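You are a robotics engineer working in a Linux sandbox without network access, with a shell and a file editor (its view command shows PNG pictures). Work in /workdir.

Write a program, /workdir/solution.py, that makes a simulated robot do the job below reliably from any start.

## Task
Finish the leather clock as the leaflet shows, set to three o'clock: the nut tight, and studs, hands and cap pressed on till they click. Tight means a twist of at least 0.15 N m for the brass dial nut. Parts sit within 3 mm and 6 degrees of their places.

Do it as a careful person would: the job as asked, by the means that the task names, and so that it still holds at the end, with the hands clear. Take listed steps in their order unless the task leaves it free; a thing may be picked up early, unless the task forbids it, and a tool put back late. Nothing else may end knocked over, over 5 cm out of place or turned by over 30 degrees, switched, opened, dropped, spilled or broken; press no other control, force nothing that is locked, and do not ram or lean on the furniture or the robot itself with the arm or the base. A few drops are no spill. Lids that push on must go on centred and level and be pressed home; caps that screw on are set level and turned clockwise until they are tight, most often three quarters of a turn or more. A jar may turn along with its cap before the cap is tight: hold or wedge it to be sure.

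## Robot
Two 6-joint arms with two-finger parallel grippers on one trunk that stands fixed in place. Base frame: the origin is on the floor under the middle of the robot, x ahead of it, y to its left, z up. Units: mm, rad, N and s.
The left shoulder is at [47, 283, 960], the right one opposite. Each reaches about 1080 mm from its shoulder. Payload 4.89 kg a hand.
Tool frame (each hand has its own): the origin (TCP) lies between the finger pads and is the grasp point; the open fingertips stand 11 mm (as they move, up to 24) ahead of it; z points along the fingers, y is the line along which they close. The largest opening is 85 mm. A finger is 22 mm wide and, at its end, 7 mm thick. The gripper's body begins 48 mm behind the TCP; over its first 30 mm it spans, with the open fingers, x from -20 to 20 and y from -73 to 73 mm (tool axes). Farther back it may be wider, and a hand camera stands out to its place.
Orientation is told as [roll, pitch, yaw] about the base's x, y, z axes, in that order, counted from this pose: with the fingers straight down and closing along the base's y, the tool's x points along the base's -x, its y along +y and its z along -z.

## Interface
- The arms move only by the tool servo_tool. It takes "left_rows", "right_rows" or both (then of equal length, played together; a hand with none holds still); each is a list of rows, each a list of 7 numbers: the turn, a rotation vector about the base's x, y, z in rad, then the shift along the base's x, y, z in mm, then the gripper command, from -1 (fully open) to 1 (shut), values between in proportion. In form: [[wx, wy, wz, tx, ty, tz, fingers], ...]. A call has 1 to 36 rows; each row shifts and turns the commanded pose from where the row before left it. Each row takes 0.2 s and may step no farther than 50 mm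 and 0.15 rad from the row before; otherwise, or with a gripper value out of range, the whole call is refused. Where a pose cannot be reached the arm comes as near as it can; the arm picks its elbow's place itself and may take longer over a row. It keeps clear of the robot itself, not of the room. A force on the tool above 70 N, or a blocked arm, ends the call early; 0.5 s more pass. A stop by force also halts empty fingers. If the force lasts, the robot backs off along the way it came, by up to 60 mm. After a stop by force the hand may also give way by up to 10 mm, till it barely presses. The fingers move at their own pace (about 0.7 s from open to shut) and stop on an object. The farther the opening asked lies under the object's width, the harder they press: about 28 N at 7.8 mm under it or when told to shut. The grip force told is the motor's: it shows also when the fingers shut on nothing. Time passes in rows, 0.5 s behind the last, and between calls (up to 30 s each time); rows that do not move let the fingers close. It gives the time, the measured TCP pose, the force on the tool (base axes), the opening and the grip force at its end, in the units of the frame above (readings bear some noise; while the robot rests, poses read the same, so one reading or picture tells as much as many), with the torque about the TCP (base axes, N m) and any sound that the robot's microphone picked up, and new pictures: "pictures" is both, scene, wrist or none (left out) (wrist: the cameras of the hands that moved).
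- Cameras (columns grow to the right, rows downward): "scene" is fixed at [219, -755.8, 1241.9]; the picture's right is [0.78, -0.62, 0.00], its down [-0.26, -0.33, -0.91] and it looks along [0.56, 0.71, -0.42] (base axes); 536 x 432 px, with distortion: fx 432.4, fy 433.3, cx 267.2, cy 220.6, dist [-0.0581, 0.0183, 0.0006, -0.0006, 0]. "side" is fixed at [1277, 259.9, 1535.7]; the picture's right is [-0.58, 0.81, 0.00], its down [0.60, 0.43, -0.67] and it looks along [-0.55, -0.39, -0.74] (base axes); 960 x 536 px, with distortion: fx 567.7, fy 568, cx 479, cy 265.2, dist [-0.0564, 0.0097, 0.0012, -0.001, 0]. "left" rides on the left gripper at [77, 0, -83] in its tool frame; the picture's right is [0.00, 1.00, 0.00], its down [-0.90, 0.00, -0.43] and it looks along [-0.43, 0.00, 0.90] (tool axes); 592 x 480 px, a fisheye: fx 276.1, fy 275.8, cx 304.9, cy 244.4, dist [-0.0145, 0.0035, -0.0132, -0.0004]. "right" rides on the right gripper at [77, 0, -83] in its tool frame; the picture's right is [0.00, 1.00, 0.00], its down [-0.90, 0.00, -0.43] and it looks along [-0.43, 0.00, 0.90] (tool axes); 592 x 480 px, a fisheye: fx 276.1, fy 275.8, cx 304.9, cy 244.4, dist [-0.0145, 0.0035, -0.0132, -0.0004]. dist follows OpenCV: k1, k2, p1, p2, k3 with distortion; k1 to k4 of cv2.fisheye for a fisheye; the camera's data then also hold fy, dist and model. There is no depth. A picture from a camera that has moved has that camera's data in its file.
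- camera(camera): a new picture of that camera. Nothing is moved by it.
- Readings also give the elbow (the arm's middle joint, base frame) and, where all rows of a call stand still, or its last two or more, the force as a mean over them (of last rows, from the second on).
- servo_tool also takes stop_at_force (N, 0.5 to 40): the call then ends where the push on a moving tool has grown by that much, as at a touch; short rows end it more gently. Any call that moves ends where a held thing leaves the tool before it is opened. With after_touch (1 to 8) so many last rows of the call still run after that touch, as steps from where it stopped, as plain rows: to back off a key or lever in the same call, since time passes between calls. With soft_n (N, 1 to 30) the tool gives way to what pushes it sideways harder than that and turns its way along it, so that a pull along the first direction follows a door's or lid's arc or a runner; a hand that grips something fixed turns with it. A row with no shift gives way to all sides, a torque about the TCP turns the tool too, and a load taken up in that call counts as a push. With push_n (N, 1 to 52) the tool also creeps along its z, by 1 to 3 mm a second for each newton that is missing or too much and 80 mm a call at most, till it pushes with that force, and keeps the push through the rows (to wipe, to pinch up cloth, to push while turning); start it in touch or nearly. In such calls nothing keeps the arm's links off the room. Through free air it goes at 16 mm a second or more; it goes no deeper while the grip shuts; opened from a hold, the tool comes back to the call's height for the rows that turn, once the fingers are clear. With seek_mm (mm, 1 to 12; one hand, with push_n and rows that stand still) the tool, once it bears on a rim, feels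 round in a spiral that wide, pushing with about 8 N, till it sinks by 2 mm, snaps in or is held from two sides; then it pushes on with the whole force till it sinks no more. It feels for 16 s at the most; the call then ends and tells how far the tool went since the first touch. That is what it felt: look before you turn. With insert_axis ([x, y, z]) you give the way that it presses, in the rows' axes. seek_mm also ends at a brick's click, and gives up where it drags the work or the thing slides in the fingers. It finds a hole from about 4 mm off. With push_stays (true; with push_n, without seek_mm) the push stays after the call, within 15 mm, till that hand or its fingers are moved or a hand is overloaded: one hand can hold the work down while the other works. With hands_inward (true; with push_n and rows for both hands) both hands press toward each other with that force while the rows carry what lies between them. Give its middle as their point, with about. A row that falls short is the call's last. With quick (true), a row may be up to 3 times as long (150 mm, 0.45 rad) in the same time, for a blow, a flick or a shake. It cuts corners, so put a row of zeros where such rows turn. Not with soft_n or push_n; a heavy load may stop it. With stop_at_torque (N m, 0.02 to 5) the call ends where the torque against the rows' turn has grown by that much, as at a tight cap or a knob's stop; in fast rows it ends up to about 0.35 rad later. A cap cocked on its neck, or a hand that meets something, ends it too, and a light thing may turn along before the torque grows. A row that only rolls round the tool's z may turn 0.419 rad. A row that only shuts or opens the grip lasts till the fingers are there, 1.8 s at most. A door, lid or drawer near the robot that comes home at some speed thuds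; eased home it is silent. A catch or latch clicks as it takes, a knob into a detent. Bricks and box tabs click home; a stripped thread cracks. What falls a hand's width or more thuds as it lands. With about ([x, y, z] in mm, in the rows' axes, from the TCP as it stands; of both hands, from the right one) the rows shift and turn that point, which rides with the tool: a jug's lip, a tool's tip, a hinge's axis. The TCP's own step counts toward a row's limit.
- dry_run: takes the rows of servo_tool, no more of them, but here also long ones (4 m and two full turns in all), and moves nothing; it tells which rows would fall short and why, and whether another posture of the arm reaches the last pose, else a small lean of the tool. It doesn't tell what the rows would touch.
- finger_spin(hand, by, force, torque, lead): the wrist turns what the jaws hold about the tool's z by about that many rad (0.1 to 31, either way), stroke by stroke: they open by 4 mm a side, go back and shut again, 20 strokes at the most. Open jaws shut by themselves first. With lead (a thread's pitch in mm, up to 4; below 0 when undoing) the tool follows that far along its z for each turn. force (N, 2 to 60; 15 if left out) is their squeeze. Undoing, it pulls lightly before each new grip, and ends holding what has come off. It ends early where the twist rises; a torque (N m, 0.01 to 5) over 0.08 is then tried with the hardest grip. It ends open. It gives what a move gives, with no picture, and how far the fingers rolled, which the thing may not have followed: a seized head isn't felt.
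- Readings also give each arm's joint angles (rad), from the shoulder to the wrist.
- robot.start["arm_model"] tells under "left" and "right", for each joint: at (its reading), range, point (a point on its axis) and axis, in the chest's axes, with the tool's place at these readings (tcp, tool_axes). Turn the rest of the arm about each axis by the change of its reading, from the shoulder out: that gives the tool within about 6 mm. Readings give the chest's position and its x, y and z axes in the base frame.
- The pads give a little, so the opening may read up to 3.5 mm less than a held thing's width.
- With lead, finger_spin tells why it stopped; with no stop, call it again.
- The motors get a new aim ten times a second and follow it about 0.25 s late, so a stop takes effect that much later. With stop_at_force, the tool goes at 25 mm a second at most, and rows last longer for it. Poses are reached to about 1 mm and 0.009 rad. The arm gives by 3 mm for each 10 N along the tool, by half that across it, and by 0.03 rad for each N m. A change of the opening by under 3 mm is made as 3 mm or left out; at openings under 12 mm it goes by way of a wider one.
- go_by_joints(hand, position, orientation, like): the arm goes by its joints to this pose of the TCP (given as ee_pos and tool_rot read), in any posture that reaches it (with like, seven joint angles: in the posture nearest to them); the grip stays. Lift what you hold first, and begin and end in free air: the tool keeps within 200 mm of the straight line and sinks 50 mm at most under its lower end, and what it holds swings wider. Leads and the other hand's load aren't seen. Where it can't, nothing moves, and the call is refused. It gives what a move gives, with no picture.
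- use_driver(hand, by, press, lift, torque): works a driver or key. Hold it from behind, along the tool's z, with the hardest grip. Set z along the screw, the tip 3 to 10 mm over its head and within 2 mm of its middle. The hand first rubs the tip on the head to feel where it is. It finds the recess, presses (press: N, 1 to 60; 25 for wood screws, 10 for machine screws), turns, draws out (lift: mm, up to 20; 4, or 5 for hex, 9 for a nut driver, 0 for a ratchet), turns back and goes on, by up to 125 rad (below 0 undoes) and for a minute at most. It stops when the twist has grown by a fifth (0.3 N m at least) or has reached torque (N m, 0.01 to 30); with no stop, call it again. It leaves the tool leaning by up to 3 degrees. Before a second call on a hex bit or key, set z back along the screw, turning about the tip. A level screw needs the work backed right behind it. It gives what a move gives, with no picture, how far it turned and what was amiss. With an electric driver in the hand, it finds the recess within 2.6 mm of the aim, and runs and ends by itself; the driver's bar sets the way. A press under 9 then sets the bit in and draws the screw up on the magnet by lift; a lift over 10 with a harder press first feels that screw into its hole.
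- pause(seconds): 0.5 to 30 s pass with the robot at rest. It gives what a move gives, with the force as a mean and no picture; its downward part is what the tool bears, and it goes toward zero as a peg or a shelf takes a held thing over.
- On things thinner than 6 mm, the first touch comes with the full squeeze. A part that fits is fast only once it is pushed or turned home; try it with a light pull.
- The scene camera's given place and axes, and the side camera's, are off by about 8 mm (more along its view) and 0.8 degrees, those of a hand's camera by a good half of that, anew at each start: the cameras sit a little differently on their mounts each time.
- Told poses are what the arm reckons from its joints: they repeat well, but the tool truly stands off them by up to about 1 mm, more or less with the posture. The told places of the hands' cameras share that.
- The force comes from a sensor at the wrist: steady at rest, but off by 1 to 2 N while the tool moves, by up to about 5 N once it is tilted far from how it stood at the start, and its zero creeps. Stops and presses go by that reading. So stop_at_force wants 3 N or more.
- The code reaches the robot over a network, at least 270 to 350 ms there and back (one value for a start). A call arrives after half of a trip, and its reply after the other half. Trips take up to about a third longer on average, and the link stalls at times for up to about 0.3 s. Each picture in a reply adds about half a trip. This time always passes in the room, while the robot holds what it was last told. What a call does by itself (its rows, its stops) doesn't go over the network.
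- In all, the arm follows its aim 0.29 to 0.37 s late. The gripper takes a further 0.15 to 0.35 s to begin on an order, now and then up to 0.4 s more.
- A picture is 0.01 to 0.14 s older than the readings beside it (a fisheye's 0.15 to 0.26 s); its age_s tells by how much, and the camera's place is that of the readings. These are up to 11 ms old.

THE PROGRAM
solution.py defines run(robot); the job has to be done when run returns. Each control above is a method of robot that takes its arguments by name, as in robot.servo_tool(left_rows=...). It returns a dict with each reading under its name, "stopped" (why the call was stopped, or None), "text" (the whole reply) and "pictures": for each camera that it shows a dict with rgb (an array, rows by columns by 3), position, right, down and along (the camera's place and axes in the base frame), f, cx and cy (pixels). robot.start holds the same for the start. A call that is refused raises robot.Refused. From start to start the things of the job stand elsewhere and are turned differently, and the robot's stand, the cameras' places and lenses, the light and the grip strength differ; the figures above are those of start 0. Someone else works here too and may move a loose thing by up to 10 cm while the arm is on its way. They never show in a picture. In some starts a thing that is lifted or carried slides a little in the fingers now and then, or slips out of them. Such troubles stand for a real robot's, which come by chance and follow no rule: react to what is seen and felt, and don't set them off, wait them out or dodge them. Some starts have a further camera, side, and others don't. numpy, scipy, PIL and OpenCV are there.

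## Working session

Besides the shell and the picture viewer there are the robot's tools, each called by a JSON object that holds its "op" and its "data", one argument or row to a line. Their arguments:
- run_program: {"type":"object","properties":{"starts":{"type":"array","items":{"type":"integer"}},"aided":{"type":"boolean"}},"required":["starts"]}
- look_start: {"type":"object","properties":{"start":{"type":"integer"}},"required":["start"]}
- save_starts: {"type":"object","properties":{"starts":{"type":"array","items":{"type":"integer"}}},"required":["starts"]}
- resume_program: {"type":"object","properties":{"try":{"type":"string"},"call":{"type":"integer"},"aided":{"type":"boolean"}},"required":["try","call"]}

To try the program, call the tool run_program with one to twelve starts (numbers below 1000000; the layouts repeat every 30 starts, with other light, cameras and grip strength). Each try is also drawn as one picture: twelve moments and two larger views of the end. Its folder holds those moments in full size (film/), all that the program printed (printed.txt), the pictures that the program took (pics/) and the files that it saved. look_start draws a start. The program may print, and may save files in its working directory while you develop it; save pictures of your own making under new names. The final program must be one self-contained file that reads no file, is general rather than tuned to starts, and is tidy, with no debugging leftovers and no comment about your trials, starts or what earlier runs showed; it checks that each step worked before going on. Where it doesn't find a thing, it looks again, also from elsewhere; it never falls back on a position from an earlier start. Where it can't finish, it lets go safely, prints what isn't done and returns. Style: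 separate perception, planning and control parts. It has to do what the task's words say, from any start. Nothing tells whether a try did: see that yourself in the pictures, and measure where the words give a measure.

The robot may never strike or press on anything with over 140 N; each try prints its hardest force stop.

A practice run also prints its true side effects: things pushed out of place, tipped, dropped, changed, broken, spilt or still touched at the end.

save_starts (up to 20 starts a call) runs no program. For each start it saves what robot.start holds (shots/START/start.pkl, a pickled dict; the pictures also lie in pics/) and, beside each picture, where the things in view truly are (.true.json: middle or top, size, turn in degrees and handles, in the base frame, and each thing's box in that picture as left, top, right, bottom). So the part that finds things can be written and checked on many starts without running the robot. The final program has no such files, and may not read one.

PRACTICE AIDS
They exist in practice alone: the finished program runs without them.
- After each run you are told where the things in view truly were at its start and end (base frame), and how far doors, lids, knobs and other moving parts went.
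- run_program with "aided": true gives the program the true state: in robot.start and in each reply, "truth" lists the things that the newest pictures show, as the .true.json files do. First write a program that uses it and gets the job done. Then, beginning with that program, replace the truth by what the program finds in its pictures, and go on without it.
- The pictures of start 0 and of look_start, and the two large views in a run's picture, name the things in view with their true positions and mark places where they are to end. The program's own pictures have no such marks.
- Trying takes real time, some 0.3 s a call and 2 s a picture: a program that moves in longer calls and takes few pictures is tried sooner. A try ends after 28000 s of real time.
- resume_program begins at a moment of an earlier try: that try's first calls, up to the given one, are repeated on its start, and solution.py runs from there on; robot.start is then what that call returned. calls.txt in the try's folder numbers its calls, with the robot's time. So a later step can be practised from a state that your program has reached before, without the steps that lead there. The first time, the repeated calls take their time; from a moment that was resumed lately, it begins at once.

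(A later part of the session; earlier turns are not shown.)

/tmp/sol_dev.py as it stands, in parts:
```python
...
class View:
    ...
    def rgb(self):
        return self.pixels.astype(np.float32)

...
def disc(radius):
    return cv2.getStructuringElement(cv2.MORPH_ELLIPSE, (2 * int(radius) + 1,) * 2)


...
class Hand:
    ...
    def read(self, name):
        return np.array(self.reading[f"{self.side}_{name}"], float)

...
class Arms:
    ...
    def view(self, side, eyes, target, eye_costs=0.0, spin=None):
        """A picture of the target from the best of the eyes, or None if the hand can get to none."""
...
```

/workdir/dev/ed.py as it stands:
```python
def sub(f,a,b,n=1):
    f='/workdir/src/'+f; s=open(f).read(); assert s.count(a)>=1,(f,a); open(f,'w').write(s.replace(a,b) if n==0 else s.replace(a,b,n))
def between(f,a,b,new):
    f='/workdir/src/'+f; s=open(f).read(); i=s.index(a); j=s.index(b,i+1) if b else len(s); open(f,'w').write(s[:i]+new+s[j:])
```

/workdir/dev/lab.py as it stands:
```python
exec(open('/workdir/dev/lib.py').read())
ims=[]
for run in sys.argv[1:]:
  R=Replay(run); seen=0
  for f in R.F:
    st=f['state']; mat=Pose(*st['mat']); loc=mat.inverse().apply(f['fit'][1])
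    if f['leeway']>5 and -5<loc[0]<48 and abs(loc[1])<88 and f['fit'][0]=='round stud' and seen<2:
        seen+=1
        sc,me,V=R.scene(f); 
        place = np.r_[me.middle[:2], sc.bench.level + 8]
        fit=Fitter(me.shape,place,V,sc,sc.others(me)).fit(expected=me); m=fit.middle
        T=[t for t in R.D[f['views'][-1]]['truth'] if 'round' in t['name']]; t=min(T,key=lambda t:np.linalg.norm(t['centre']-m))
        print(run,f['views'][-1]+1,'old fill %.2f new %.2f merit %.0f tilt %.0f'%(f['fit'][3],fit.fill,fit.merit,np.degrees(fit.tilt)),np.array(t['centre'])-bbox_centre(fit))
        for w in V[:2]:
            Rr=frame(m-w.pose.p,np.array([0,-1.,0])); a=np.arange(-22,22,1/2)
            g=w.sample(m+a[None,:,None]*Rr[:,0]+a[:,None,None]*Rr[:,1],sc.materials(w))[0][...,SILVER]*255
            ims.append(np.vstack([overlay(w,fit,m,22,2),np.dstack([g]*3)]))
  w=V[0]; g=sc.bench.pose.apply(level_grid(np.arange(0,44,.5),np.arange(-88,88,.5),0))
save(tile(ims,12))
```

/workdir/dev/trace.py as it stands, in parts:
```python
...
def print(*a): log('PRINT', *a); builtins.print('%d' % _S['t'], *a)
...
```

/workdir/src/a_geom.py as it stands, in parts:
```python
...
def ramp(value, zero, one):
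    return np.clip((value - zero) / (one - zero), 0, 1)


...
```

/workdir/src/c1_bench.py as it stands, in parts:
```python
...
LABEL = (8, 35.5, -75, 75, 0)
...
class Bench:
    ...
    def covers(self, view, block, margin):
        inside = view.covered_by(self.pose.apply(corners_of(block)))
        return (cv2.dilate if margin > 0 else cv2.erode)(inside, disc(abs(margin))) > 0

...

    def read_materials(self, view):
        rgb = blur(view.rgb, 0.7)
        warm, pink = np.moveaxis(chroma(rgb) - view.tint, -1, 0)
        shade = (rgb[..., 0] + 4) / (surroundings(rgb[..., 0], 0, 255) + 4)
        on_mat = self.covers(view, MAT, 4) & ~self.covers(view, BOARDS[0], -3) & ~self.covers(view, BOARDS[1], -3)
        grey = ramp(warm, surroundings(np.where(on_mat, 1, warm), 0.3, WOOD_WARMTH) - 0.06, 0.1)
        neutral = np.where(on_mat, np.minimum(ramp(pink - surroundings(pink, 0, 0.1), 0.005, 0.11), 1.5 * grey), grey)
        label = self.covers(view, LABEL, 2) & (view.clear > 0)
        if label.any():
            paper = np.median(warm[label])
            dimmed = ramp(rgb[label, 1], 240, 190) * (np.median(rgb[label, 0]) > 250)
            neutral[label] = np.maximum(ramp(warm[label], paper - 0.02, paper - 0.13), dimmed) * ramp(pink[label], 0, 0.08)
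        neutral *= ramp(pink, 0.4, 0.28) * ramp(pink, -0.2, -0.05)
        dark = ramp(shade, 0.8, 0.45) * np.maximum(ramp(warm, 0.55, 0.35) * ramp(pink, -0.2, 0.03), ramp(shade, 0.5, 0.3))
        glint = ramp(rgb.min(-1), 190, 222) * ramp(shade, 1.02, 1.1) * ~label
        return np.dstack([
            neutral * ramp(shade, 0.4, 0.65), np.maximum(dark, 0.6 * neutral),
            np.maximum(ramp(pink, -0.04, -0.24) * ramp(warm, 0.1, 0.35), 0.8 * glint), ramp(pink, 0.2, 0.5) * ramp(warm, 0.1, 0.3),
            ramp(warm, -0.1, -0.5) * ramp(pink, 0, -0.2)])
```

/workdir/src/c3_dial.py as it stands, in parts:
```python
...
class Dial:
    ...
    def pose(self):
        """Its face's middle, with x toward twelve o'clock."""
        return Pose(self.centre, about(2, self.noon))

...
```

```bash
cd /workdir; cat > /tmp/e7.py <<'EOF'
exec(open('/workdir/dev/ed.py').read())
B='c1_bench.py'
between(B,'''        label = self.covers(view, LABEL, 2)''','''        neutral *= ramp(pink, 0.4''','''        label = self.covers(view, LABEL, 2) & (view.clear > 0)
        if label.any():
            paper = np.median(warm[label])
            unlike_paper = np.maximum(ramp(warm, paper - 0.02, paper - 0.13), self.dimmed(view, rgb[..., 1], label))
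            neutral[label] = (unlike_paper * ramp(pink, 0, 0.08))[label]
''')
sub(B,'''    def read_materials(self, view):''','''    def dimmed(self, view, light, label):
        """How much darker than its paper the label is, leaving out the thin strokes of its print."""
        scale = view.focal[0] / (view.pose.p[2] - self.level)
        solid = cv2.morphologyEx(light, cv2.MORPH_CLOSE, disc(1.4 * scale))
        paper = cv2.dilate(cv2.morphologyEx(solid * label, cv2.MORPH_OPEN, disc(2.5 * scale)), disc(11 * scale))
        return ramp(solid / (paper + 1), 0.92, 0.76)

    def read_materials(self, view):''')
EOF
python /tmp/e7.py; grep -A4 "def disc" src/a_geom.py; python dev/lab.py 022_start28 023_start19 025_start52 023_start2
```

```text
022_start28 76 old fill 0.25 new 0.72 merit 106 tilt 90 [-2.02 -2.22  0.66]
023_start19 172 old fill 0.33 new 0.90 merit 116 tilt 90 [-0.42  0.78  0.71]
025_start52 116 old fill 0.15 new 0.97 merit 135 tilt 90 [ 0.93 -1.43 -0.04]
025_start52 267 old fill 0.31 new 1.06 merit 136 tilt 90 [ 1.29 -1.1  -0.09]
023_start2 247 old fill 0.67 new 1.05 merit 156 tilt 90 [-2.43 -1.04  0.25]
```

View /workdir/v/a.png

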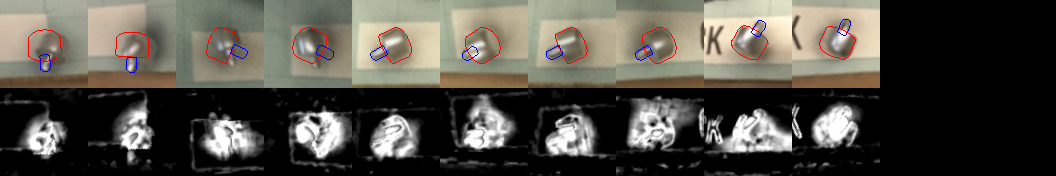

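```bash
cd /workdir; sed -i "s/print(run,f\['views'\]\[-1\]+1,/print(run,f['views'][-1]+1,'b %.0f old b %.0f'%(np.degrees(bearing(fit.pose.R[:,2])),np.degrees(bearing(f['fit'][2][:,2]))),/" dev/lab.py; for p in "0.55 0.92 0.76" "0.65 0.86 0.7" "0.8 0.8 0.64" ; do set -- $p; sed -i -E "s/return ([0-9.]+ \* )?ramp\(solid \/ \(paper \+ 1\), .*/return $1 * ramp(solid \/ (paper + 1), $2, $3)/" src/c1_bench.py; echo $p; python dev/lab.py 022_start28 023_start19 025_start52 023_start2; done
```

```text
0.55 0.92 0.76
022_start28 76 b -25 old b -26 old fill 0.25 new 0.46 merit 44 tilt 90 [-1.13  0.55  0.68]
023_start19 172 b 16 old b 14 old fill 0.33 new 0.62 merit 82 tilt 72 [-0.6  -0.73  0.84]
025_start52 116 b -63 old b -64 old fill 0.15 new 0.54 merit 61 tilt 90 [ 0.88 -1.68 -0.04]
025_start52 267 b -64 old b -64 old fill 0.31 new 0.66 merit 93 tilt 90 [ 1.29 -1.2  -0.09]
023_start2 247 b 154 old b 139 old fill 0.67 new 0.56 merit 67 tilt 90 [-2.35 -0.94  0.25]
0.65 0.86 0.7
022_start28 76 b -24 old b -26 old fill 0.25 new 0.49 merit 50 tilt 90 [-1.16  0.54  0.68]
023_start19 172 b 5 old b 14 old fill 0.33 new 0.77 merit 86 tilt 50 [ 0.6  -0.88  1.22]
025_start52 116 b -63 old b -64 old fill 0.15 new 0.57 merit 69 tilt 90 [ 0.94 -1.58 -0.05]
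025_start52 267 b -65 old b -64 old fill 0.31 new 0.69 merit 102 tilt 90 [ 1.38 -1.13 -0.09]
023_start2 247 b 154 old b 139 old fill 0.67 new 0.62 merit 82 tilt 90 [-2.31 -0.94  0.25]
0.8 0.8 0.64
022_start28 76 b -24 old b -26 old fill 0.25 new 0.52 merit 56 tilt 90 [-1.14  0.57  0.68]
023_start19 172 b 18 old b 14 old fill 0.33 new 0.64 merit 88 tilt 72 [-0.87 -0.66  1.2 ]
025_start52 116 b -63 old b -64 old fill 0.15 new 0.59 merit 74 tilt 90 [ 0.97 -1.58 -0.03]
025_start52 267 b -64 old b -64 old fill 0.31 new 0.72 merit 108 tilt 90 [ 1.3  -1.14 -0.09]
023_start2 247 b 155 old b 139 old fill 0.67 new 0.67 merit 95 tilt 90 [-2.2  -0.91  0.24]
```

```bash
cd /workdir && ls && wc -l src/* && cat src/a_geom.py src/c4_plan.py
```

```text
__pycache__
dev
pics
runs
shots
solution.py
src
src_bak_023
start0
v
   117 src/a_geom.py
   182 src/b_view.py
   167 src/c1_bench.py
   394 src/c2_parts.py
   146 src/c3_dial.py
   458 src/c4_plan.py
   166 src/d_hand.py
   196 src/e_look.py
   362 src/f_task.py
  2188 total
from functools import cached_property, lru_cache

import cv2
import numpy as np
from numpy.lib.stride_tricks import sliding_window_view
from scipy.ndimage import map_coordinates
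from scipy.optimize import least_squares, linear_sum_assignment, minimize
from scipy.sparse import csr_matrix
from scipy.spatial.transform import Rotation

UP = np.array([0.0, 0.0, 1.0])
DOWNWARD = np.diag([-1.0, 1.0, -1.0])
MIRROR = np.diag([1.0, -1.0, 1.0])
SIDES = ("right", "left")


def unit(v):
    v = np.asarray(v, float)
    return v / np.maximum(np.linalg.norm(v, axis=-1, keepdims=True), 1e-9)


def turn(vector):
    return Rotation.from_rotvec(vector).as_matrix()


def turn_between(first, second):
    return Rotation.from_matrix(second @ np.swapaxes(first, -1, -2)).as_rotvec()


def about(axis, angle):
    i, j = (axis + 1) % 3, (axis + 2) % 3
    R = np.zeros(np.shape(angle) + (3, 3))
    R[..., axis, axis], R[..., i, i], R[..., j, j] = 1, np.cos(angle), np.cos(angle)
    R[..., j, i], R[..., i, j] = np.sin(angle), -np.sin(angle)
    return R


def heading(angle):
    angle = np.asarray(angle, float)
    return np.stack([np.cos(angle), np.sin(angle), np.zeros_like(angle)], -1)


def bearing(v):
    return np.arctan2(v[..., 1], v[..., 0])


def wrap(angle, period=2 * np.pi):
    return (angle + period / 2) % period - period / 2


def ramp(value, zero, one):
    return np.clip((value - zero) / (one - zero), 0, 1)


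def frame(z, x):
    """Axes with the given z and an x as near to the given one as can be."""
    z = unit(z)
    x = unit(x - z * np.sum(z * x, -1, keepdims=True))
    return np.stack(np.broadcast_arrays(x, np.cross(z, x), z), -1)


CIRCLE = heading(np.arange(48) * np.pi / 24)


class Pose:
    def __init__(self, p, R):
        self.p, self.R = np.array(p, float), np.array(R, float)

    def __matmul__(self, other):
        return Pose(self.p + self.R @ other.p, self.R @ other.R)

    def inverse(self):
        return Pose(-self.R.T @ self.p, self.R.T)

    def apply(self, points):
        return np.asarray(points) @ self.R.T + self.p

    def shifted(self, offset):
        return Pose(self.p + offset, self.R)


BASE = np.array([60.0, -420.0, 960.0])
UPPER_ARM, FOREARM, SIDE_STEP, WRIST_LINK, HAND_LENGTH = 425.0, 392.0, 134.0, 100.0, 242.0
JOINT_LOW = np.array([-2.96, -1.65, 0.035, -1.15, -2.96, -3.05])
JOINT_HIGH = np.array([2.96, 1.95, 2.86, 4.76, 2.96, 3.05])
CAMERA_MOUNT = Pose([76.9, 0.0, -83.3], np.array([[0, 1, 0], [-0.9028, 0, -0.43], [-0.43, 0, 0.9028]]).T)


def fingertip(width):
    """How far the fingertips stand ahead of the TCP at this opening."""
    return np.sqrt(57.5 ** 2 - (37 - (85.4 - width) / 2) ** 2) - 33


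def joints_for(side, p, R):
    """Joint angles for tool poses, and how far (rad) the nearest joint stays from its limit."""
    if side == "left":
        p, R = p @ MIRROR, MIRROR @ R @ MIRROR
    wrist = p - HAND_LENGTH * R[..., :, 2] - BASE
    out = np.maximum(np.hypot(wrist[..., 0], wrist[..., 1]), SIDE_STEP + 1)
    swing = bearing(wrist) - np.arcsin(SIDE_STEP / out)
    M = about(2, -swing) @ R @ DOWNWARD
    pitch = np.arctan2(M[..., 0, 2], M[..., 2, 2])
    r = np.sqrt(out ** 2 - SIDE_STEP ** 2) - WRIST_LINK * np.cos(pitch)
    h = wrist[..., 2] + WRIST_LINK * np.sin(pitch)
    stretch = (r * r + h * h - UPPER_ARM ** 2 - FOREARM ** 2) / (2 * UPPER_ARM * FOREARM)
    elbow = np.arccos(np.clip(stretch, -1, 1))
    shoulder = np.arctan2(r, h) - np.arctan2(FOREARM * np.sin(elbow), UPPER_ARM + FOREARM * np.cos(elbow))
    q = np.stack([swing, shoulder, elbow, shoulder + elbow - pitch, np.pi / 2 + np.arcsin(np.clip(M[..., 1, 2], -1, 1)),
                  np.arctan2(-M[..., 1, 0], M[..., 1, 1])], -1)
    room = np.minimum(q - JOINT_LOW, JOINT_HIGH - q).min(-1)
    return q, np.minimum(room, 1.2 - np.abs(q[..., 4] - np.pi / 2)) - np.maximum(stretch - 1, 0)


def tool_axes_for(side, q):
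    pitch = q[..., 1] + q[..., 2] - q[..., 3]
    R = about(2, q[..., 0]) @ about(1, pitch) @ about(0, np.pi / 2 - q[..., 4]) @ about(2, -q[..., 5]) @ DOWNWARD
    return MIRROR @ R @ MIRROR if side == "left" else R


HOVER, CEILING, FLOOR_GAP, LEAST_ROOM = 45.0, 80.0, 1.2, 0.12
LOWEST_PITCH, SEAT_LEAN, BLADE_RAISED = np.radians([19, 35, -48])
WRIST_BALL = 62 * np.vstack([np.sin(a) * CIRCLE[::step] - np.cos(a) * UP for a, step in ((0, 48), (0.5, 8), (1, 4), (1.5, 4))])


class Seat:
    """A part's place on the dial. It first meets its hole or shaft `entry` mm above home and slides freely down to `slack`."""

    def __init__(self, shape, place, entry, slack, turn_from_noon=0.0, press_opening=0.0, label=""):
        self.shape, self.entry, self.slack, self.press_opening = shape, entry, slack, press_opening
        self.pose, self.name = Pose(place, about(2, turn_from_noon)), shape.name + label


def stud_seat(shape, hour):
    return Seat(shape, HOLE_CIRCLE * heading(-hour * HOUR), 8, 1.8, label=f" at {hour} o'clock")


SEATS = ([stud_seat(TURQUOISE, 12)] + [stud_seat(PYRAMID, hour) for hour in (3, 6, 9)]
         + [stud_seat(ROUND, hour) for hour in range(1, 12) if hour % 3]
         + [Seat(ROSETTE, 0 * UP, 16.5, 0, 0, 20), Seat(NUT, 8 * UP, 8.5, 3, 0, 14), Seat(HOUR_HAND, 17.5 * UP, 8.5, 1.5, -3 * HOUR, 8.5),
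            Seat(MINUTE_HAND, 26.3 * UP, 8.2, 1.5, 0, 6), Seat(CAP, 34.1 * UP, 5.9, 1)])


def like_turns(shape):
    """The turns about its own axis that leave a part looking the same."""
    count = 1 if shape.blade else 4 if shape.square else 24
    return about(2, np.arange(count) * 2 * np.pi / count)


@lru_cache(None)
def gripper_points(width):
    """Points on the fingers' ends, on their knuckles and on the gripper's body, ever farther apart."""
    shares = np.linspace(0, 1, 40)[:, None, None, None]
    points = np.vstack([(piece + shares * (piece[:, None] - piece)).reshape(-1, 3) for piece in gripper_pieces(width)])
    zones = np.digitize(fingertip(width) - points[:, 2], (25, 52))
    return [points[zones == zone][np.unique(np.round(points[zones == zone] / spacing), axis=0, return_index=True)[1]]
            for zone, spacing in enumerate((5, 8, 14))]


def placed(p, R, points):
    return np.swapaxes(R.astype(np.float32) @ points.T.astype(np.float32), -1, -2) + p[..., None, :].astype(np.float32)


def gap_over(relief, points):
    return (points[..., 2] - relief.at(points)).min(-1)


def wrist_points(side, p, R, q):
    """Points on the undersides of the three wrist housings."""
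    mirror = MIRROR if side == "left" else np.eye(3)
    pitch = (q[:, 1] + q[:, 2] - q[:, 3])[:, None]
    last = p - HAND_LENGTH * R[:, :, 2]
    middle = last - WRIST_LINK * (np.cos(pitch) * heading(q[:, 0]) @ mirror - np.sin(pitch) * UP)
    first = middle - SIDE_STEP * heading(q[:, 0] + np.pi / 2) @ mirror
    return np.concatenate([centre[:, None] + WRIST_BALL for centre in (last, middle, first)], 1)


class Space:
    """The room that is left for the arms."""
    BATCH = 2000

    def __init__(self, relief):
        self.relief = relief
        self.wide = Relief(cv2.dilate(relief.heights, np.ones((15, 15), np.uint8)))
        self.wider = Relief(cv2.dilate(relief.heights, np.ones((31, 31), np.uint8)))

    @cached_property
    def near(self):
        return {margin: self.relief.grown(margin) for margin in (1, 3, 5)}

    def headroom(self, side, p, R, points):
        """How far the tool's points and the wrist stay above things."""
        q, _ = joints_for(side, p, R)
        return np.minimum(gap_over(self.wide, placed(p, R, points)), gap_over(self.wider, wrist_points(side, p, R, q)))

    def costs(self, side, p, R, width, opening):
        """How awkward tool poses are for closing or opening the fingers; infinite where they can't be taken."""
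        if len(p) > self.BATCH:
            return np.concatenate([self.costs(side, p[first:first + self.BATCH], R[first:first + self.BATCH], width, opening)
                                   for first in range(0, len(p), self.BATCH)])
        cost = np.full(len(p), np.inf)
        tips = np.array([(x, y, fingertip(width)) for x in (-11, 11) for y in (-width / 2 - 7, width / 2 + 7)])
        at = np.nonzero((R[:, 2, 2] < -np.sin(LOWEST_PITCH)) & (np.abs(R[:, 2, 1]) < 0.62))[0]
        at = at[gap_over(self.relief, placed(p[at], R[at], tips)) > FLOOR_GAP]
        room = np.min([joints_for(side, p[at] + offset, R[at])[1] for offset in (0, -HOVER * R[at, :, 2], HOVER * UP)], 0)
        at, room = at[room > LEAST_ROOM], room[room > LEAST_ROOM]
        ends, knuckles, body = gripper_points(round(opening))
        free = self.headroom(side, p[at], R[at], body[::5]) > 2
        at, room = at[free], room[free]
        ends = placed(p[at], R[at], np.vstack([ends, gripper_points(round(width))[0][::2]]))
        gaps = {margin: gap_over(relief, ends) for margin, relief in self.near.items()}
        cost[at] = (ramp(room, 0.6, LEAST_ROOM) + 0.5 * (np.arccos(np.minimum(-R[at, 2, 2], 1)) ** 2 + (R[at, 2, 1] / 0.25) ** 2)
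                    + 0.4 * (gaps[5] < FLOOR_GAP) + 1.6 * (gaps[3] < FLOOR_GAP) + 0.5 * ramp(gaps[1], 2.5, FLOOR_GAP))
        cost[at[gaps[1] < FLOOR_GAP]] = np.inf
        at = at[gaps[1] >= FLOOR_GAP]
        knuckles = placed(p[at], R[at], knuckles)
        clear = np.minimum(self.headroom(side, p[at], R[at], body), gap_over(self.near[3], knuckles))
        cost[at] += np.where(clear > 2, 0.5 * ramp(np.minimum(clear, gap_over(self.wide, knuckles)), 8, 2), np.inf)
        return cost


def sight_cost(R):
    """How badly the hand's camera sees what lies before the fingers, for being too low."""
    return np.where(R[..., 2, 0] < -0.5, np.inf, 1.5 * ramp(R[..., 2, 0], 0, -0.5) ** 2)


class Grips:
    """Ways to hold a part between the pads, as tool poses in the part's own frame."""

    def __init__(self, p, R, widths, costs):
        self.p, self.R, self.widths, self.own_costs = p, R, widths, costs
        self.leans = np.arccos(np.clip(-R[:, 2, 2], -1, 1))
        self.lowest = p[:, 2] + R[:, 2, 2] * fingertip(widths) - 11 * np.abs(R[:, 2, 0])

    def __getitem__(self, index):
        return Pose(self.p[index], self.R[index])

    def only(self, which):
        return Grips(self.p[which], self.R[which], self.widths[which], self.own_costs[which])

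    def costs(self, space, side, places, axes, play, lifts=0.0, blind=False):
        """A table of costs, with a row for each pose of the part and a column for each grip. Unless blind, the camera must look down."""
        p = placed(places + np.zeros((len(axes), 3)), axes, self.p) + np.multiply.outer(lifts, UP)
        R = axes[:, None] @ self.R
        table = np.empty(p.shape[:2])
        for width in np.unique(self.widths):
            same = self.widths == width
            table[:, same] = space.costs(side, p[:, same].reshape(-1, 3), R[:, same].reshape(-1, 3, 3),
                                         width, width + 2 * play).reshape(len(axes), -1)
        return table if blind else table + sight_cost(R)


def single_grip(tool, width):
    return Grips(tool.p[None], tool.R[None], np.array([width]), np.zeros(1))


def pad_depths(p, R, width, points):
    """How far inside the pads' outline points lie, for each tool pose."""
    seen = (points - p[:, None]) @ R
    return np.minimum(11 - np.abs(seen[..., 0]), fingertip(width) - seen[..., 2])


@lru_cache(None)
def true_grips(shape):
    """Grips on opposite walls, which leave the part in a known pose in the hand."""
    leans = np.radians(np.r_[-170:-40:10, -40:41:5, 50:181:10])
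    spins = np.radians(np.arange(0, 360, 15)) if shape.blade else [0.0]
    lean, spin, depth, shift = (a.ravel() for a in np.meshgrid(leans, spins, (-0.5, 1, 2, 3.2, 4.5, 6.5), (-8.5, -6, -3, 0, 3, 6, 8.5)))
    width = 2 * shape.radius
    R = about(2, spin) @ about(1, lean) @ DOWNWARD
    p = np.mean(shape.wall) * UP - R[:, :, 0] * shift[:, None] - R[:, :, 2] * (fingertip(width) - depth)[:, None]
    wall = level_grid(np.linspace(-6, 6, 5) * shape.square, [0], 0) + np.linspace(*shape.wall, 9)[:, None] * UP
    hold = np.clip(pad_depths(p, R, width, wall.reshape(-1, 3)), 0, 5).mean(1)
    return Grips(p, R, np.full(len(p), width), 2.5 * ramp(hold, 3.2, 1) ** 2 + np.abs(shift) / 30).only(hold > 1.1)


def rough_grips(part, space, side, rng):
    """Grips across any two sides of a part as it lies, also by the pads' edges: good enough to carry it to a better place."""
    spin, lean, roll, depth, shift = rng.uniform((0, -0.9, -0.3, -3, -17), (2 * np.pi, 0.9, 0.3, 6, 17), (30000, 5)).T
    R, shape = about(2, spin) @ about(0, roll) @ about(1, lean) @ DOWNWARD, part.shape
    p = part.middle - R[:, :, 0] * shift[:, None] + R[:, :, 2] * (depth - fingertip(0))[:, None]
    likely = np.nonzero(np.isfinite(sight_cost(R)) & (joints_for(side, p, R)[1] > LEAST_ROOM))[0]
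    edges = np.array([(x, y, fingertip(0) - back) for x in (-11, 11) for y in (-1, 1) for back in range(0, 36, 4)]) * [1, shape.radius + 5, 1]
    likely = likely[gap_over(space.near[1], placed(p[likely], R[likely], edges)) > 0][:1200]
    R, depth, shift = part.pose.R.T @ R[likely], depth[likely], shift[likely]
    body = (shape.marks[shape.marks[:, 0] <= shape.radius + 0.5] - shape.middle).astype(np.float32)
    x, y, z = (R[:, :, axis].astype(np.float32) @ body.T for axis in range(3))
    inside = np.minimum(11 - np.abs(x + np.float32(shift[:, None])), np.float32(depth[:, None]) - z)
    surely, maybe = (np.array([np.where(inside > margin, out, -99).max(1) for out in (y, -y)]) for margin in (1.2, -1.3))
    slope, share = (maybe - surely).max(0) / 2.5, (inside > 0).mean(1)
    touches = [ramp(out - most[:, None], -1.2, 0) * (inside > 1.2) + np.float32(1e-9) for out, most in zip((y, -y), surely)]
    one, other = (touch @ body / touch.sum(1, keepdims=True) for touch in touches)
    skew = np.linalg.norm(np.cross(unit(one - other), R[:, :, 1]), axis=1)
    widths = np.clip(2 * np.ceil(maybe.sum(0) / 2 - 0.2), 0, 80)
    p = shape.middle + np.einsum("nij,nj->ni", R, np.c_[-shift, (maybe[0] - maybe[1]) / 2, depth - fingertip(widths)])
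    costs = 3 * skew + 4 * slope + 2.5 * ramp(share, 0.65, 0.15) ** 2
    return Grips(p, R, widths, costs).only((share > 0.15) & (slope < 0.7) & (skew < 0.7) & (surely.sum(0) > 7))


class Move:
    """One carry: which hand takes a part how, and where it sets it down (nowhere, if it goes to its seat).

    `cost` counts the whole way to the seat, `risk` the taking alone. With `pull`, the part is only dragged that far."""

    def __init__(self, cost, risk=np.inf, side=None, taken=None, grip=None, width=0.0, play=0.0, rest=None, pull=None):
        self.cost, self.risk, self.side, self.taken, self.grip = cost, risk, side, taken, grip
        self.width, self.opening, self.rest, self.pull = width, width + 2 * play, rest, pull
< truncated lines 328-365 >
...      cells = self.space.relief.cells(spots)
        local = bench.pose.inverse().apply(spots)
        usable = bare[cells] & (room[cells] > self.shape.radius + 18) & ((local[:, 0] > LABEL[1] + 20) | (np.abs(local[:, 1]) > LABEL[3] + 20))
        worth = np.minimum(room[cells], 70) - 0.15 * local[:, 0] - 0.02 * np.linalg.norm(spots - part.middle, axis=1)
        chosen = []
        for spot in spots[usable][np.argsort(-worth[usable])]:
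            if len(chosen) < 8 and all(np.linalg.norm(spot - other) > 70 for other in chosen):
                chosen.append(spot)
        return np.array(chosen)

    def upright_axes(self):
        """The part's axes, turned about its own axis so that y is level where its shape allows."""
        axes = self.part.pose.R
        return frame(axes[:, 2], -UP) if len(like_turns(self.shape)) > 4 and self.part.tilt > 0.03 else axes

    def take(self, side, play):
        """The grips by which a hand can take the part, with the cost of each and the part's axes that go with it."""
        if (side, play) not in self.taking:
            grips, axes = true_grips(self.shape), self.upright_axes() @ like_turns(self.shape)
            table = grips.costs(self.space, side, self.part.pose.p, axes, play) + grips.own_costs + 0.6 * (self.PLAY - play)
            table += self.bother[side] + self.chance * self.rng.random(table.shape)
            usable = np.isfinite(table.min(0))
            self.taking[side, play] = grips.only(usable), table.min(0)[usable], axes[table.argmin(0)[usable]]
        return self.taking[side, play]

    def straight_to_seat(self, side, play):
        grips, costs, axes = self.take(side, play)
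        if not len(costs) or np.abs(self.shape.rests - self.part.tilt).min() > 0.03:
            return Move(np.inf)
        whole = costs + seat_poses(self.open_space, side, self.seat, self.scene.dial, grips)[1].min(0)
        best = whole.argmin()
        return Move(whole[best], costs[best], side, Pose(self.part.pose.p, axes[best]), grips[best], grips.widths[best], play)

    def rest_poses(self, tilt):
        """The part's places and axes as it would rest at the free spots, where that leaves it clear of everything."""
        axes = about(2, np.arange(12) * HOUR) @ about(1, tilt)
        heights = 0.6 - (axes[:, 2] @ self.shape.points.T).min(1)
        places = (self.spots[:, None] - axes @ self.shape.middle * [1, 1, 0] + heights[:, None] * UP).reshape(-1, 3)
        axes = np.tile(axes, (len(self.spots), 1, 1))
        points = placed(places, axes, self.shape.points[::3])
        clear = (gap_over(self.open_space.wide, points) > 0) & (self.scene.bench.beyond_mat(points).max(1) == 0)
        return places[clear], axes[clear]

    def onward_costs(self, places, axes):
        """What it would cost to take the part from each of these poses to its seat."""
        costs = np.full(len(axes), np.inf)
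        for side in SIDES:
            if side not in self.seating:
                grips = true_grips(self.shape)
                grips = grips.only((grips.own_costs < 1.5) & ((np.abs(grips.R[:, 1, 1]) > 0.99) | (self.shape.blade is None)))
                seating = seat_poses(self.open_space, side, self.seat, self.scene.dial, grips)[1].min(0) + grips.own_costs
                self.seating[side] = grips.only(np.isfinite(seating)), seating[np.isfinite(seating)]
            grips, seating = self.seating[side]
            for flip in (0.0, np.pi) if len(seating) and not self.shape.blade else (0.0,) * bool(len(seating)):
                costs = np.minimum(costs, (grips.costs(self.open_space, side, places, axes @ about(2, flip), self.PLAY) + seating).min(1))
        return costs

    def set_down(self, side, play, places, axes, further):
        """The best carry to one of these poses, given what each would cost further on."""
        grips, costs, taken = self.take(side, play)
        keep = np.argsort(further)[:16]
        keep = keep[np.isfinite(further[keep])]
        if not len(costs) or not len(keep):
            return Move(np.inf)
        flips = about(2, np.array([0.0] if self.shape.blade else [0, np.pi]))
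        places, axes = np.repeat(places[keep], len(flips), 0), (axes[keep, None] @ flips).reshape(-1, 3, 3)
        ranked = np.argsort(costs)
        kinds = np.round(grips.R[ranked].reshape(-1, 9)[:, [2, 5, 8]], 2)
        few = np.concatenate([ranked[(kinds == kind).all(1)][:2 if self.shape.blade else 14] for kind in np.unique(kinds, axis=0)])
        tips = places[:, 2:] + axes[:, 2] @ (grips.p + grips.R[:, :, 2] * fingertip(grips.widths)[:, None])[few].T
        drops = np.clip(self.scene.bench.level + 2 - tips + 11 * np.abs(axes[:, 2] @ grips.R[few, :, 0].T), 0, 4)
        table = (0.5 * grips.only(few).costs(self.open_space, side, places, axes, self.PLAY, drops, True) + costs[few] + 0.5 * drops
                 + np.repeat(further[keep], len(flips))[:, None])
        row, column = np.unravel_index(table.argmin(), table.shape)
        best = few[column]
        return Move(table.min(), costs[best], side, Pose(self.part.pose.p, taken[best]), grips[best], grips.widths[best], play,
                    Pose(places[row] + drops[row, column] * UP, axes[row]))

    def by_way_of_rest(self, play):
        """A carry to a pose from which the part can go to its seat; failing that, to one that is nearer upright."""
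        if not any(len(self.take(side, play)[1]) for side in SIDES):
            return Move(np.inf)
        moves = []
        if self.shape.blade and self.part.tilt > 2.2:
            places, axes = self.rest_poses(BLADE_RAISED)
            moves += [self.set_down(side, play, places, axes, self.DETOUR + self.rng.random(len(places))) for side in SIDES]
        for tilt in self.shape.rests:
            places, axes = self.rest_poses(tilt)
            further = self.onward_costs(places, axes) + self.DETOUR + 1.2 * (tilt == 0 and self.shape.pin > 0)
            if tilt < self.part.tilt - 0.3:
                further = np.minimum(further, 9 + tilt)
            moves += [self.set_down(side, play, places, axes, further + self.chance * self.rng.random(len(further))) for side in SIDES]
        return cheapest(moves)

    def put_aside(self, side, grips, costs, play):
        """The best carry to a free spot as the part lies, turned about the vertical at most."""
        few, pose = np.argsort(costs)[:20], self.part.pose
        if not np.isfinite(costs).any() or not len(self.spots):
            return Move(np.inf)
        axes = np.tile(about(2, np.arange(6) * np.pi / 3) @ pose.R, (len(self.spots), 1, 1))
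        places = np.repeat(self.spots, 6, 0) - axes @ self.shape.middle * [1, 1, 0] + (2 + pose.p[2] - self.part.points[:, 2].min()) * UP
        table = 0.3 * grips.only(few).costs(self.open_space, side, places, axes, play, blind=True) + costs[few]
        table[gap_over(self.open_space.wide, placed(places, axes, self.shape.points[::3])) < 0] = np.inf
        row, column = np.unravel_index(table.argmin(), table.shape)
        best = few[column]
        return Move(table.min(), costs[best], side, pose, grips[best], grips.widths[best], play, Pose(places[row], axes[row]))

    def roughly_aside(self, play):
        moves, pose = [], self.part.pose
        for side in SIDES * 9:
            grips = rough_grips(self.part, self.space, side, self.rng)
            own = grips.own_costs + 0.6 * (self.PLAY - play) + self.bother[side] + self.chance * self.rng.random(len(grips.p))
            moves.append(self.put_aside(side, grips, grips.costs(self.space, side, pose.p, pose.R[None], play)[0] + own, play))
            if len(moves) > 3 and cheapest(moves).risk < 2.5:
                break
        return cheapest(moves)

    def drag(self, count=20000):
        """A short pull with shut fingertips on the part's top, toward where it has more room."""
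        points, relief = self.part.points, self.open_space.relief
        top = points[points[:, 2] > points[:, 2].max() - 0.6].mean(0)
        room = cv2.distanceTransform((relief.heights < points[:, 2].min() + 3).astype(np.uint8), cv2.DIST_L2, 5)
        way, length, spin, lean, roll, x, y = self.rng.uniform(
            (0, 7, 0, 0, -0.15, -10, -4), (2 * np.pi, 11, 2 * np.pi, 0.55, 0.15, 10, 4), (count, 7)).T
        pulls = length[:, None] * heading(way)
        on_way = room[relief.cells(self.part.middle + np.linspace(0, 1, 5)[:, None, None] * pulls)]
        usable = (on_way.min(0) > on_way[0] - 1) & (self.part.middle[0] + pulls[:, 0] > self.scene.bench.table_edge + 20)
        R = about(2, spin) @ about(0, roll) @ about(1, -lean) @ DOWNWARD
        x = np.where(lean < 0.1, x, 11 + np.minimum(x / 3, self.shape.radius * np.sin(lean) / 2))
        p = top - np.einsum("nij,nj->ni", R, np.c_[x, y, np.full(count, fingertip(0))])
        R = R @ about(2, np.pi * (np.arange(count) % 2))
        own = sight_cost(R) + np.abs(y) / 4 + 0.3 * np.maximum(x - 10, 0) + 0.05 * length + 0.25 * np.maximum(30 - on_way[-1], 0)
        p, R, pulls, own = (some[usable] for some in (p, R, pulls, own))
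        moves = []
        for side in SIDES if len(p) else ():
            costs = sum(self.open_space.costs(side, p + shift, R, 0, 0) for shift in (0, pulls)) / 2 + own + self.bother[side]
            best = costs.argmin()
            touch = self.part.pose.inverse() @ Pose(p[best], R[best])
            moves.append(Move(costs[best], 0, side, self.part.pose, touch, pull=pulls[best]))
        return cheapest(moves)

    def topple(self):
        """A sideways push with shut fingertips that lays a clock hand from its edge onto its back."""
        axes = self.part.pose.R
        if not self.shape.blade or abs(axes[2, 1]) < 0.8:
            return Move(np.inf)
        way = -unit(axes[:, 2] * [1, 1, 0])
        R = frame(-UP, np.cross(UP, way)) @ about(2, np.array([0, np.pi]))
        p = np.tile(self.part.middle + (self.shape.radius + 0.5 + fingertip(0)) * UP - 15 * way, (2, 1))
        return cheapest([Move(cost, 0, side, self.part.pose, self.part.pose.inverse() @ Pose(p[0], tool_axes), pull=16 * way)
                         for side in SIDES for tool_axes, cost in zip(R, self.space.costs(side, p - 5 * UP, R, 0, 0) + self.bother[side])])

    def onward(self, play):
        best = cheapest([self.straight_to_seat(side, play) for side in SIDES])
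        return best if best.cost < 3.3 else cheapest([best, self.by_way_of_rest(play)])

    def next_move(self):
        """The first of these ways that is easy enough, else the least risky: onward, just aside, or a drag."""
        tried = []
        for way, handicap in ((self.topple, 1.5 * self.chance), (lambda: self.onward(self.PLAY), 0), (lambda: self.onward(self.PLAY / 2), 0),
                              (lambda: self.roughly_aside(self.PLAY), 1), (lambda: self.roughly_aside(self.PLAY / 2), 1), (self.drag, 8 + self.chance * self.rng.normal())):
            move = way()
            if np.isfinite(move.cost):
                tried.append((move.risk + handicap, len(tried), move))
                if min(tried)[0] < 3.5:
                    break
        return min(tried)[2] if tried else None


def plan_press(scene, seat, likely_side):
    """Which hand presses a part home with its fingertips, astride the shaft if need be, and the tool's last pose on the dial."""
    relief, dial = scene.obstacles(), scene.dial
    relief.heights[relief.cells(dial.centre + level_grid(range(-4, 5), range(-4, 5), 0))] -= SHAFT_HEIGHT * (not seat.shape.pin)
    space = Space(relief)
    spin, lean = (np.radians(a.ravel()) for a in np.meshgrid(np.arange(0, 360, 15), np.arange(-28, 29, 4)))
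    R, home = about(2, spin) @ about(1, lean) @ DOWNWARD, dial.pose @ seat.pose
    crown = seat.shape.points[seat.shape.points[:, 0] <= seat.shape.radius] @ home.R.T
    height = (R[:, :, 2] @ crown.T / R[:, 2:, 2]).max(1)
    p = home.p + height[:, None] * UP - R[:, :, 2] * fingertip(seat.press_opening) + R[:, :, 1] * 3.5 * seat.shape.square
    costs = np.array([space.costs(side, p + 2 * UP, R, seat.press_opening, seat.press_opening) + 12 * lean ** 2
                      + 0.5 * (side != likely_side) + 0.1 * np.abs(joints_for(side, p, R)[0][:, 5]) for side in SIDES])
    side, best = np.unravel_index(costs.argmin(), costs.shape)
    return (SIDES[side], dial.pose.inverse() @ Pose(p[best], R[best])) if np.isfinite(costs.min()) else None


class Guess:
    """Where a hole may lie around its reckoned place, given the places where it was not."""

    def __init__(self, spread, capture):
        self.places, self.capture = level_grid(np.arange(-7, 7.1, 0.25), np.arange(-7, 7.1, 0.25), 0), capture
        self.odds = (1 + (self.places ** 2).sum(-1) / spread ** 2 / 3) ** -2.5

    def likeliest(self):
        return self.places.reshape(-1, 3)[blur(self.odds, 2 * self.capture).argmax()]

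    def rule_out(self, place):
        self.odds *= 1 - 0.93 * np.exp(-(np.linalg.norm((self.places - place)[..., :2], axis=-1) / self.capture) ** 4)


def route(side, start, goal, space, points):
    """Tool poses that lead up, across and to above a goal, with the wrist's joints turning evenly on the way."""
    first, last = (joints_for(side, pose.p, pose.R)[0] for pose in (start, goal))
    count = int(np.ceil(max(np.abs(last - first).max() / 0.12, np.linalg.norm(goal.p - start.p) / 40, 1)))
    shares = np.linspace(0, 1, count + 1)[:, None]
    p, R = start.p + shares * (goal.p - start.p), tool_axes_for(side, first + shares * (last - first))
    inward = (MIRROR @ BASE if side == "left" else BASE) - p
    for _ in range(40):
        p[:, 2] += np.maximum(-space.headroom(side, p, R, points), 0)
        short = joints_for(side, p, R)[0][:, 2] < 0.14
        if not short.any():
            break
        p[short] += 4 * unit(inward[short] * [1, 1, 0])
    return [Pose(*pose) for pose in zip(p, R)]


def viewpoint(side, start, eyes, eye_costs, target, space, spin=None):
    """A tool pose that puts the camera at one of the eyes with the target in good view, or None."""
    turns, nods, rolls = (np.radians(a.ravel()) for a in np.meshgrid(np.arange(0, 360, 15), (-16, -6, 4, 12, 20), (-30, -15, 0, 15, 30)))
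    R = frame((target - eyes)[:, None], -heading(turns)) @ (about(1, nods) @ about(0, rolls))
    p = eyes[:, None] - R @ CAMERA_MOUNT.p
    q, room = joints_for(side, p, R)
    motion = 0.5 * np.abs(q - joints_for(side, start.p, start.R)[0]).max(-1) if spin is None else 3 * np.abs(q[..., 5] - spin)
    cost = (np.reshape(eye_costs, (-1, 1)) + ((nods - 0.15) / 0.3) ** 2 + (rolls / 0.5) ** 2 + motion).ravel()
    order = np.argsort(cost)
    order = order[room.ravel()[order] > 0.15][:4000]
    points = np.vstack(gripper_points(85))[::3]
    for first in range(0, len(order), 200):
        batch = order[first:first + 200]
        free = batch[space.headroom(side, p.reshape(-1, 3)[batch], R.reshape(-1, 3, 3)[batch], points) > 0]
        if len(free):
            return Pose(p.reshape(-1, 3)[free[0]], R.reshape(-1, 3, 3)[free[0]])
    return None
```

```bash
cd /workdir && cat src/d_hand.py
```

```text
class Mishap(Exception):
    """Something went otherwise than planned; the work can go on after a fresh look."""


class Stuck(Exception):
    """The job can't be finished."""


class Hand:
    """One arm with its gripper and camera."""

    def __init__(self, robot, side):
        self.robot, self.side = robot, side
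        self.reading = robot.start
        self.aim = self.told
        self.opening, self.load = 85.0, None
        self.offset = np.zeros(3)
        self.mount, self.tint = Pose(np.zeros(3), np.eye(3)), (0, 0)
        self.clicks, self.stopped = 0, None

    def read(self, name):
        return np.array(self.reading[f"{self.side}_{name}"], float)

    @property
    def told(self):
        return Pose(self.read("ee_pos"), Rotation.from_euler("xyz", self.read("tool_rot")).as_matrix() @ DOWNWARD)

    @property
    def pose(self):
        """The tool's pose, in keeping with where its camera was last told to be."""
        return self.told.shifted(self.offset)

    @property
    def width(self):
        return float(self.read("width"))

    @property
    def force(self):
        return self.read("mean force" if f"{self.side}_mean force" in self.reading else "force")

    @property
    def points(self):
        """Points on the gripper and on what it holds, in tool axes."""
        return np.vstack([*gripper_points(round(max(self.width, self.opening)))] + ([self.load.points] if self.load else []))[::2]

    def note(self, reply):
        self.reading, self.stopped = reply, reply["stopped"]
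        self.clicks += any(word in str(reply.get("heard")) for word in ("snap", "click"))

    def play(self, steps, **options):
        """Sends steps (turn and shift) in as few calls as can be."""
        fingers = float(np.clip(1 - 2 * self.opening / 85, -1, 1))
        rows = [[float(v) for v in step] + [fingers] for step in steps]
        for first in range(0, len(rows), 36):
            self.note(self.robot.servo_tool(**{f"{self.side}_rows": rows[first:first + 36]}, **options))
            if self.stopped:
                self.aim = self.told
                break
        if self.load and self.opening == 0 and self.width < 4:
            raise Mishap(f"the {self.load.shape.name} has slipped out")

    def follow(self, poses, step=45.0, rest=0, **options):
        """Moves through poses; says whether it got to the end without a stop."""
        steps, before = [], self.force
        for pose in poses:
            pose = pose.shifted(-self.offset)
            move = np.r_[turn_between(self.aim.R, pose.R), pose.p - self.aim.p]
            count = int(max(1, np.ceil(np.linalg.norm(move[:3]) / 0.145), np.ceil(np.linalg.norm(move[3:]) / step)))
            steps += [move / count] * count
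            self.aim = pose
        self.play(steps + [np.zeros(6)] * rest, **options)
        told = self.told
        if np.linalg.norm(told.p - self.aim.p) < 1.5:
            self.aim = Pose(self.aim.p + 0.4 * (told.p - self.aim.p), turn(0.3 * turn_between(self.aim.R, told.R)) @ self.aim.R)
        elif not options or np.linalg.norm(self.force - before) < 2:
            self.aim = told
        return not self.stopped

    def settle(self, pose, tolerance=0.4, tries=2):
        """Works off what the arm falls short of a pose."""
        for _ in range(tries):
            error = pose.p - self.pose.p
            if np.linalg.norm(error) < tolerance:
                break
            self.follow([Pose(self.aim.p + self.offset + error, pose.R)], rest=1)

    def rise(self, height, step=45.0):
        self.follow([self.pose.shifted(height * UP)], step)

    def grip(self, opening):
        self.opening = opening
        self.play([np.zeros(6)])

    def let_go(self, play=4.0):
        self.load = None
        self.grip(min(self.width + 2 * play + 1, 85))

    def spin(self, **options):
        self.load = None
        self.note(self.robot.finger_spin(hand=self.side, **options))
        self.aim, self.opening = self.told, self.width

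    def look(self):
        view = View(self.robot.camera(camera=self.side)["pictures"][self.side], self.width, self.mount, self.tint)
        self.offset = view.tool.p - self.told.p
        return view


class Arms:
    """Moves the two hands through free air, one at a time."""
    PARK = {"right": Pose([430, -520, 1010], DOWNWARD), "left": Pose([430, 520, 1010], DOWNWARD)}

    def __init__(self, robot):
        self.hands = {side: Hand(robot, side) for side in SIDES}
        self.parked, self.active = set(), "right"
        self.start_level = min(hand.pose.p[2] for hand in self.hands.values())
        self.keep_above(self.start_level - 90, 1100)

    @property
    def clicks(self):
        return sum(hand.clicks for hand in self.hands.values())

    def keep_above(self, level, wall):
        """Until the bench is known: a level ceiling, and a slope that begins at some distance."""
        heights = level + np.clip(1.75 * (Relief.XS - wall), 0, 170)
        self.transit = self.viewing = Space(Relief(np.repeat(heights[:, None], len(Relief.YS), 1)))

    def keep_off(self, scene):
        """Ways and viewpoints stay high enough to clear the dial even where it has been moved unseen."""
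        bench = scene.bench
        things = np.maximum(scene.obstacles().grown(8).heights + 10, (bench.ground.heights > 0) * (bench.level + 46))
        self.transit = Space(Relief(np.maximum(things, (bench.ground.heights > 0) * (bench.level + CEILING))))
        halo = Relief(things)
        halo.add_flat(scene.dial.centre + 105 * CIRCLE + (SHAFT_HEIGHT + 6) * UP)
        self.viewing = Space(halo)

    def park(self, side):
        if side not in self.parked:
            self.cross(self.hands[side], self.PARK[side], False)
            self.parked.add(side)

    def cross(self, hand, goal, guarded):
        path = route(hand.side, hand.pose, goal, self.transit, hand.points)
        if not hand.follow(path + [goal] * (not guarded), 40 if hand.load else 45):
            raise Mishap(f"the {hand.side} arm was stopped on its way")
        if guarded and not hand.follow([goal], 5, 1, stop_at_force=10):
            raise Mishap(f"the {hand.side} hand met something")

    def travel(self, side, goal, guarded=True):
        for other in set(SIDES) - {side}:
            self.park(other)
        self.parked.discard(side)
        self.active = side
        self.cross(self.hands[side], goal, guarded)

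    def view(self, side, eyes, target, eye_costs=0.0, spin=None):
        """A picture of the target from the best of the eyes, or None if the hand can get to none."""
        hand = self.hands[side]
        pose = viewpoint(side, hand.pose, np.reshape(eyes, (-1, 3)), eye_costs, np.array(target), self.viewing, spin)
        if pose is None:
            return None
        hand.opening = hand.opening if hand.load else 85.0
        self.travel(side, pose, False)
        return hand.look()
```

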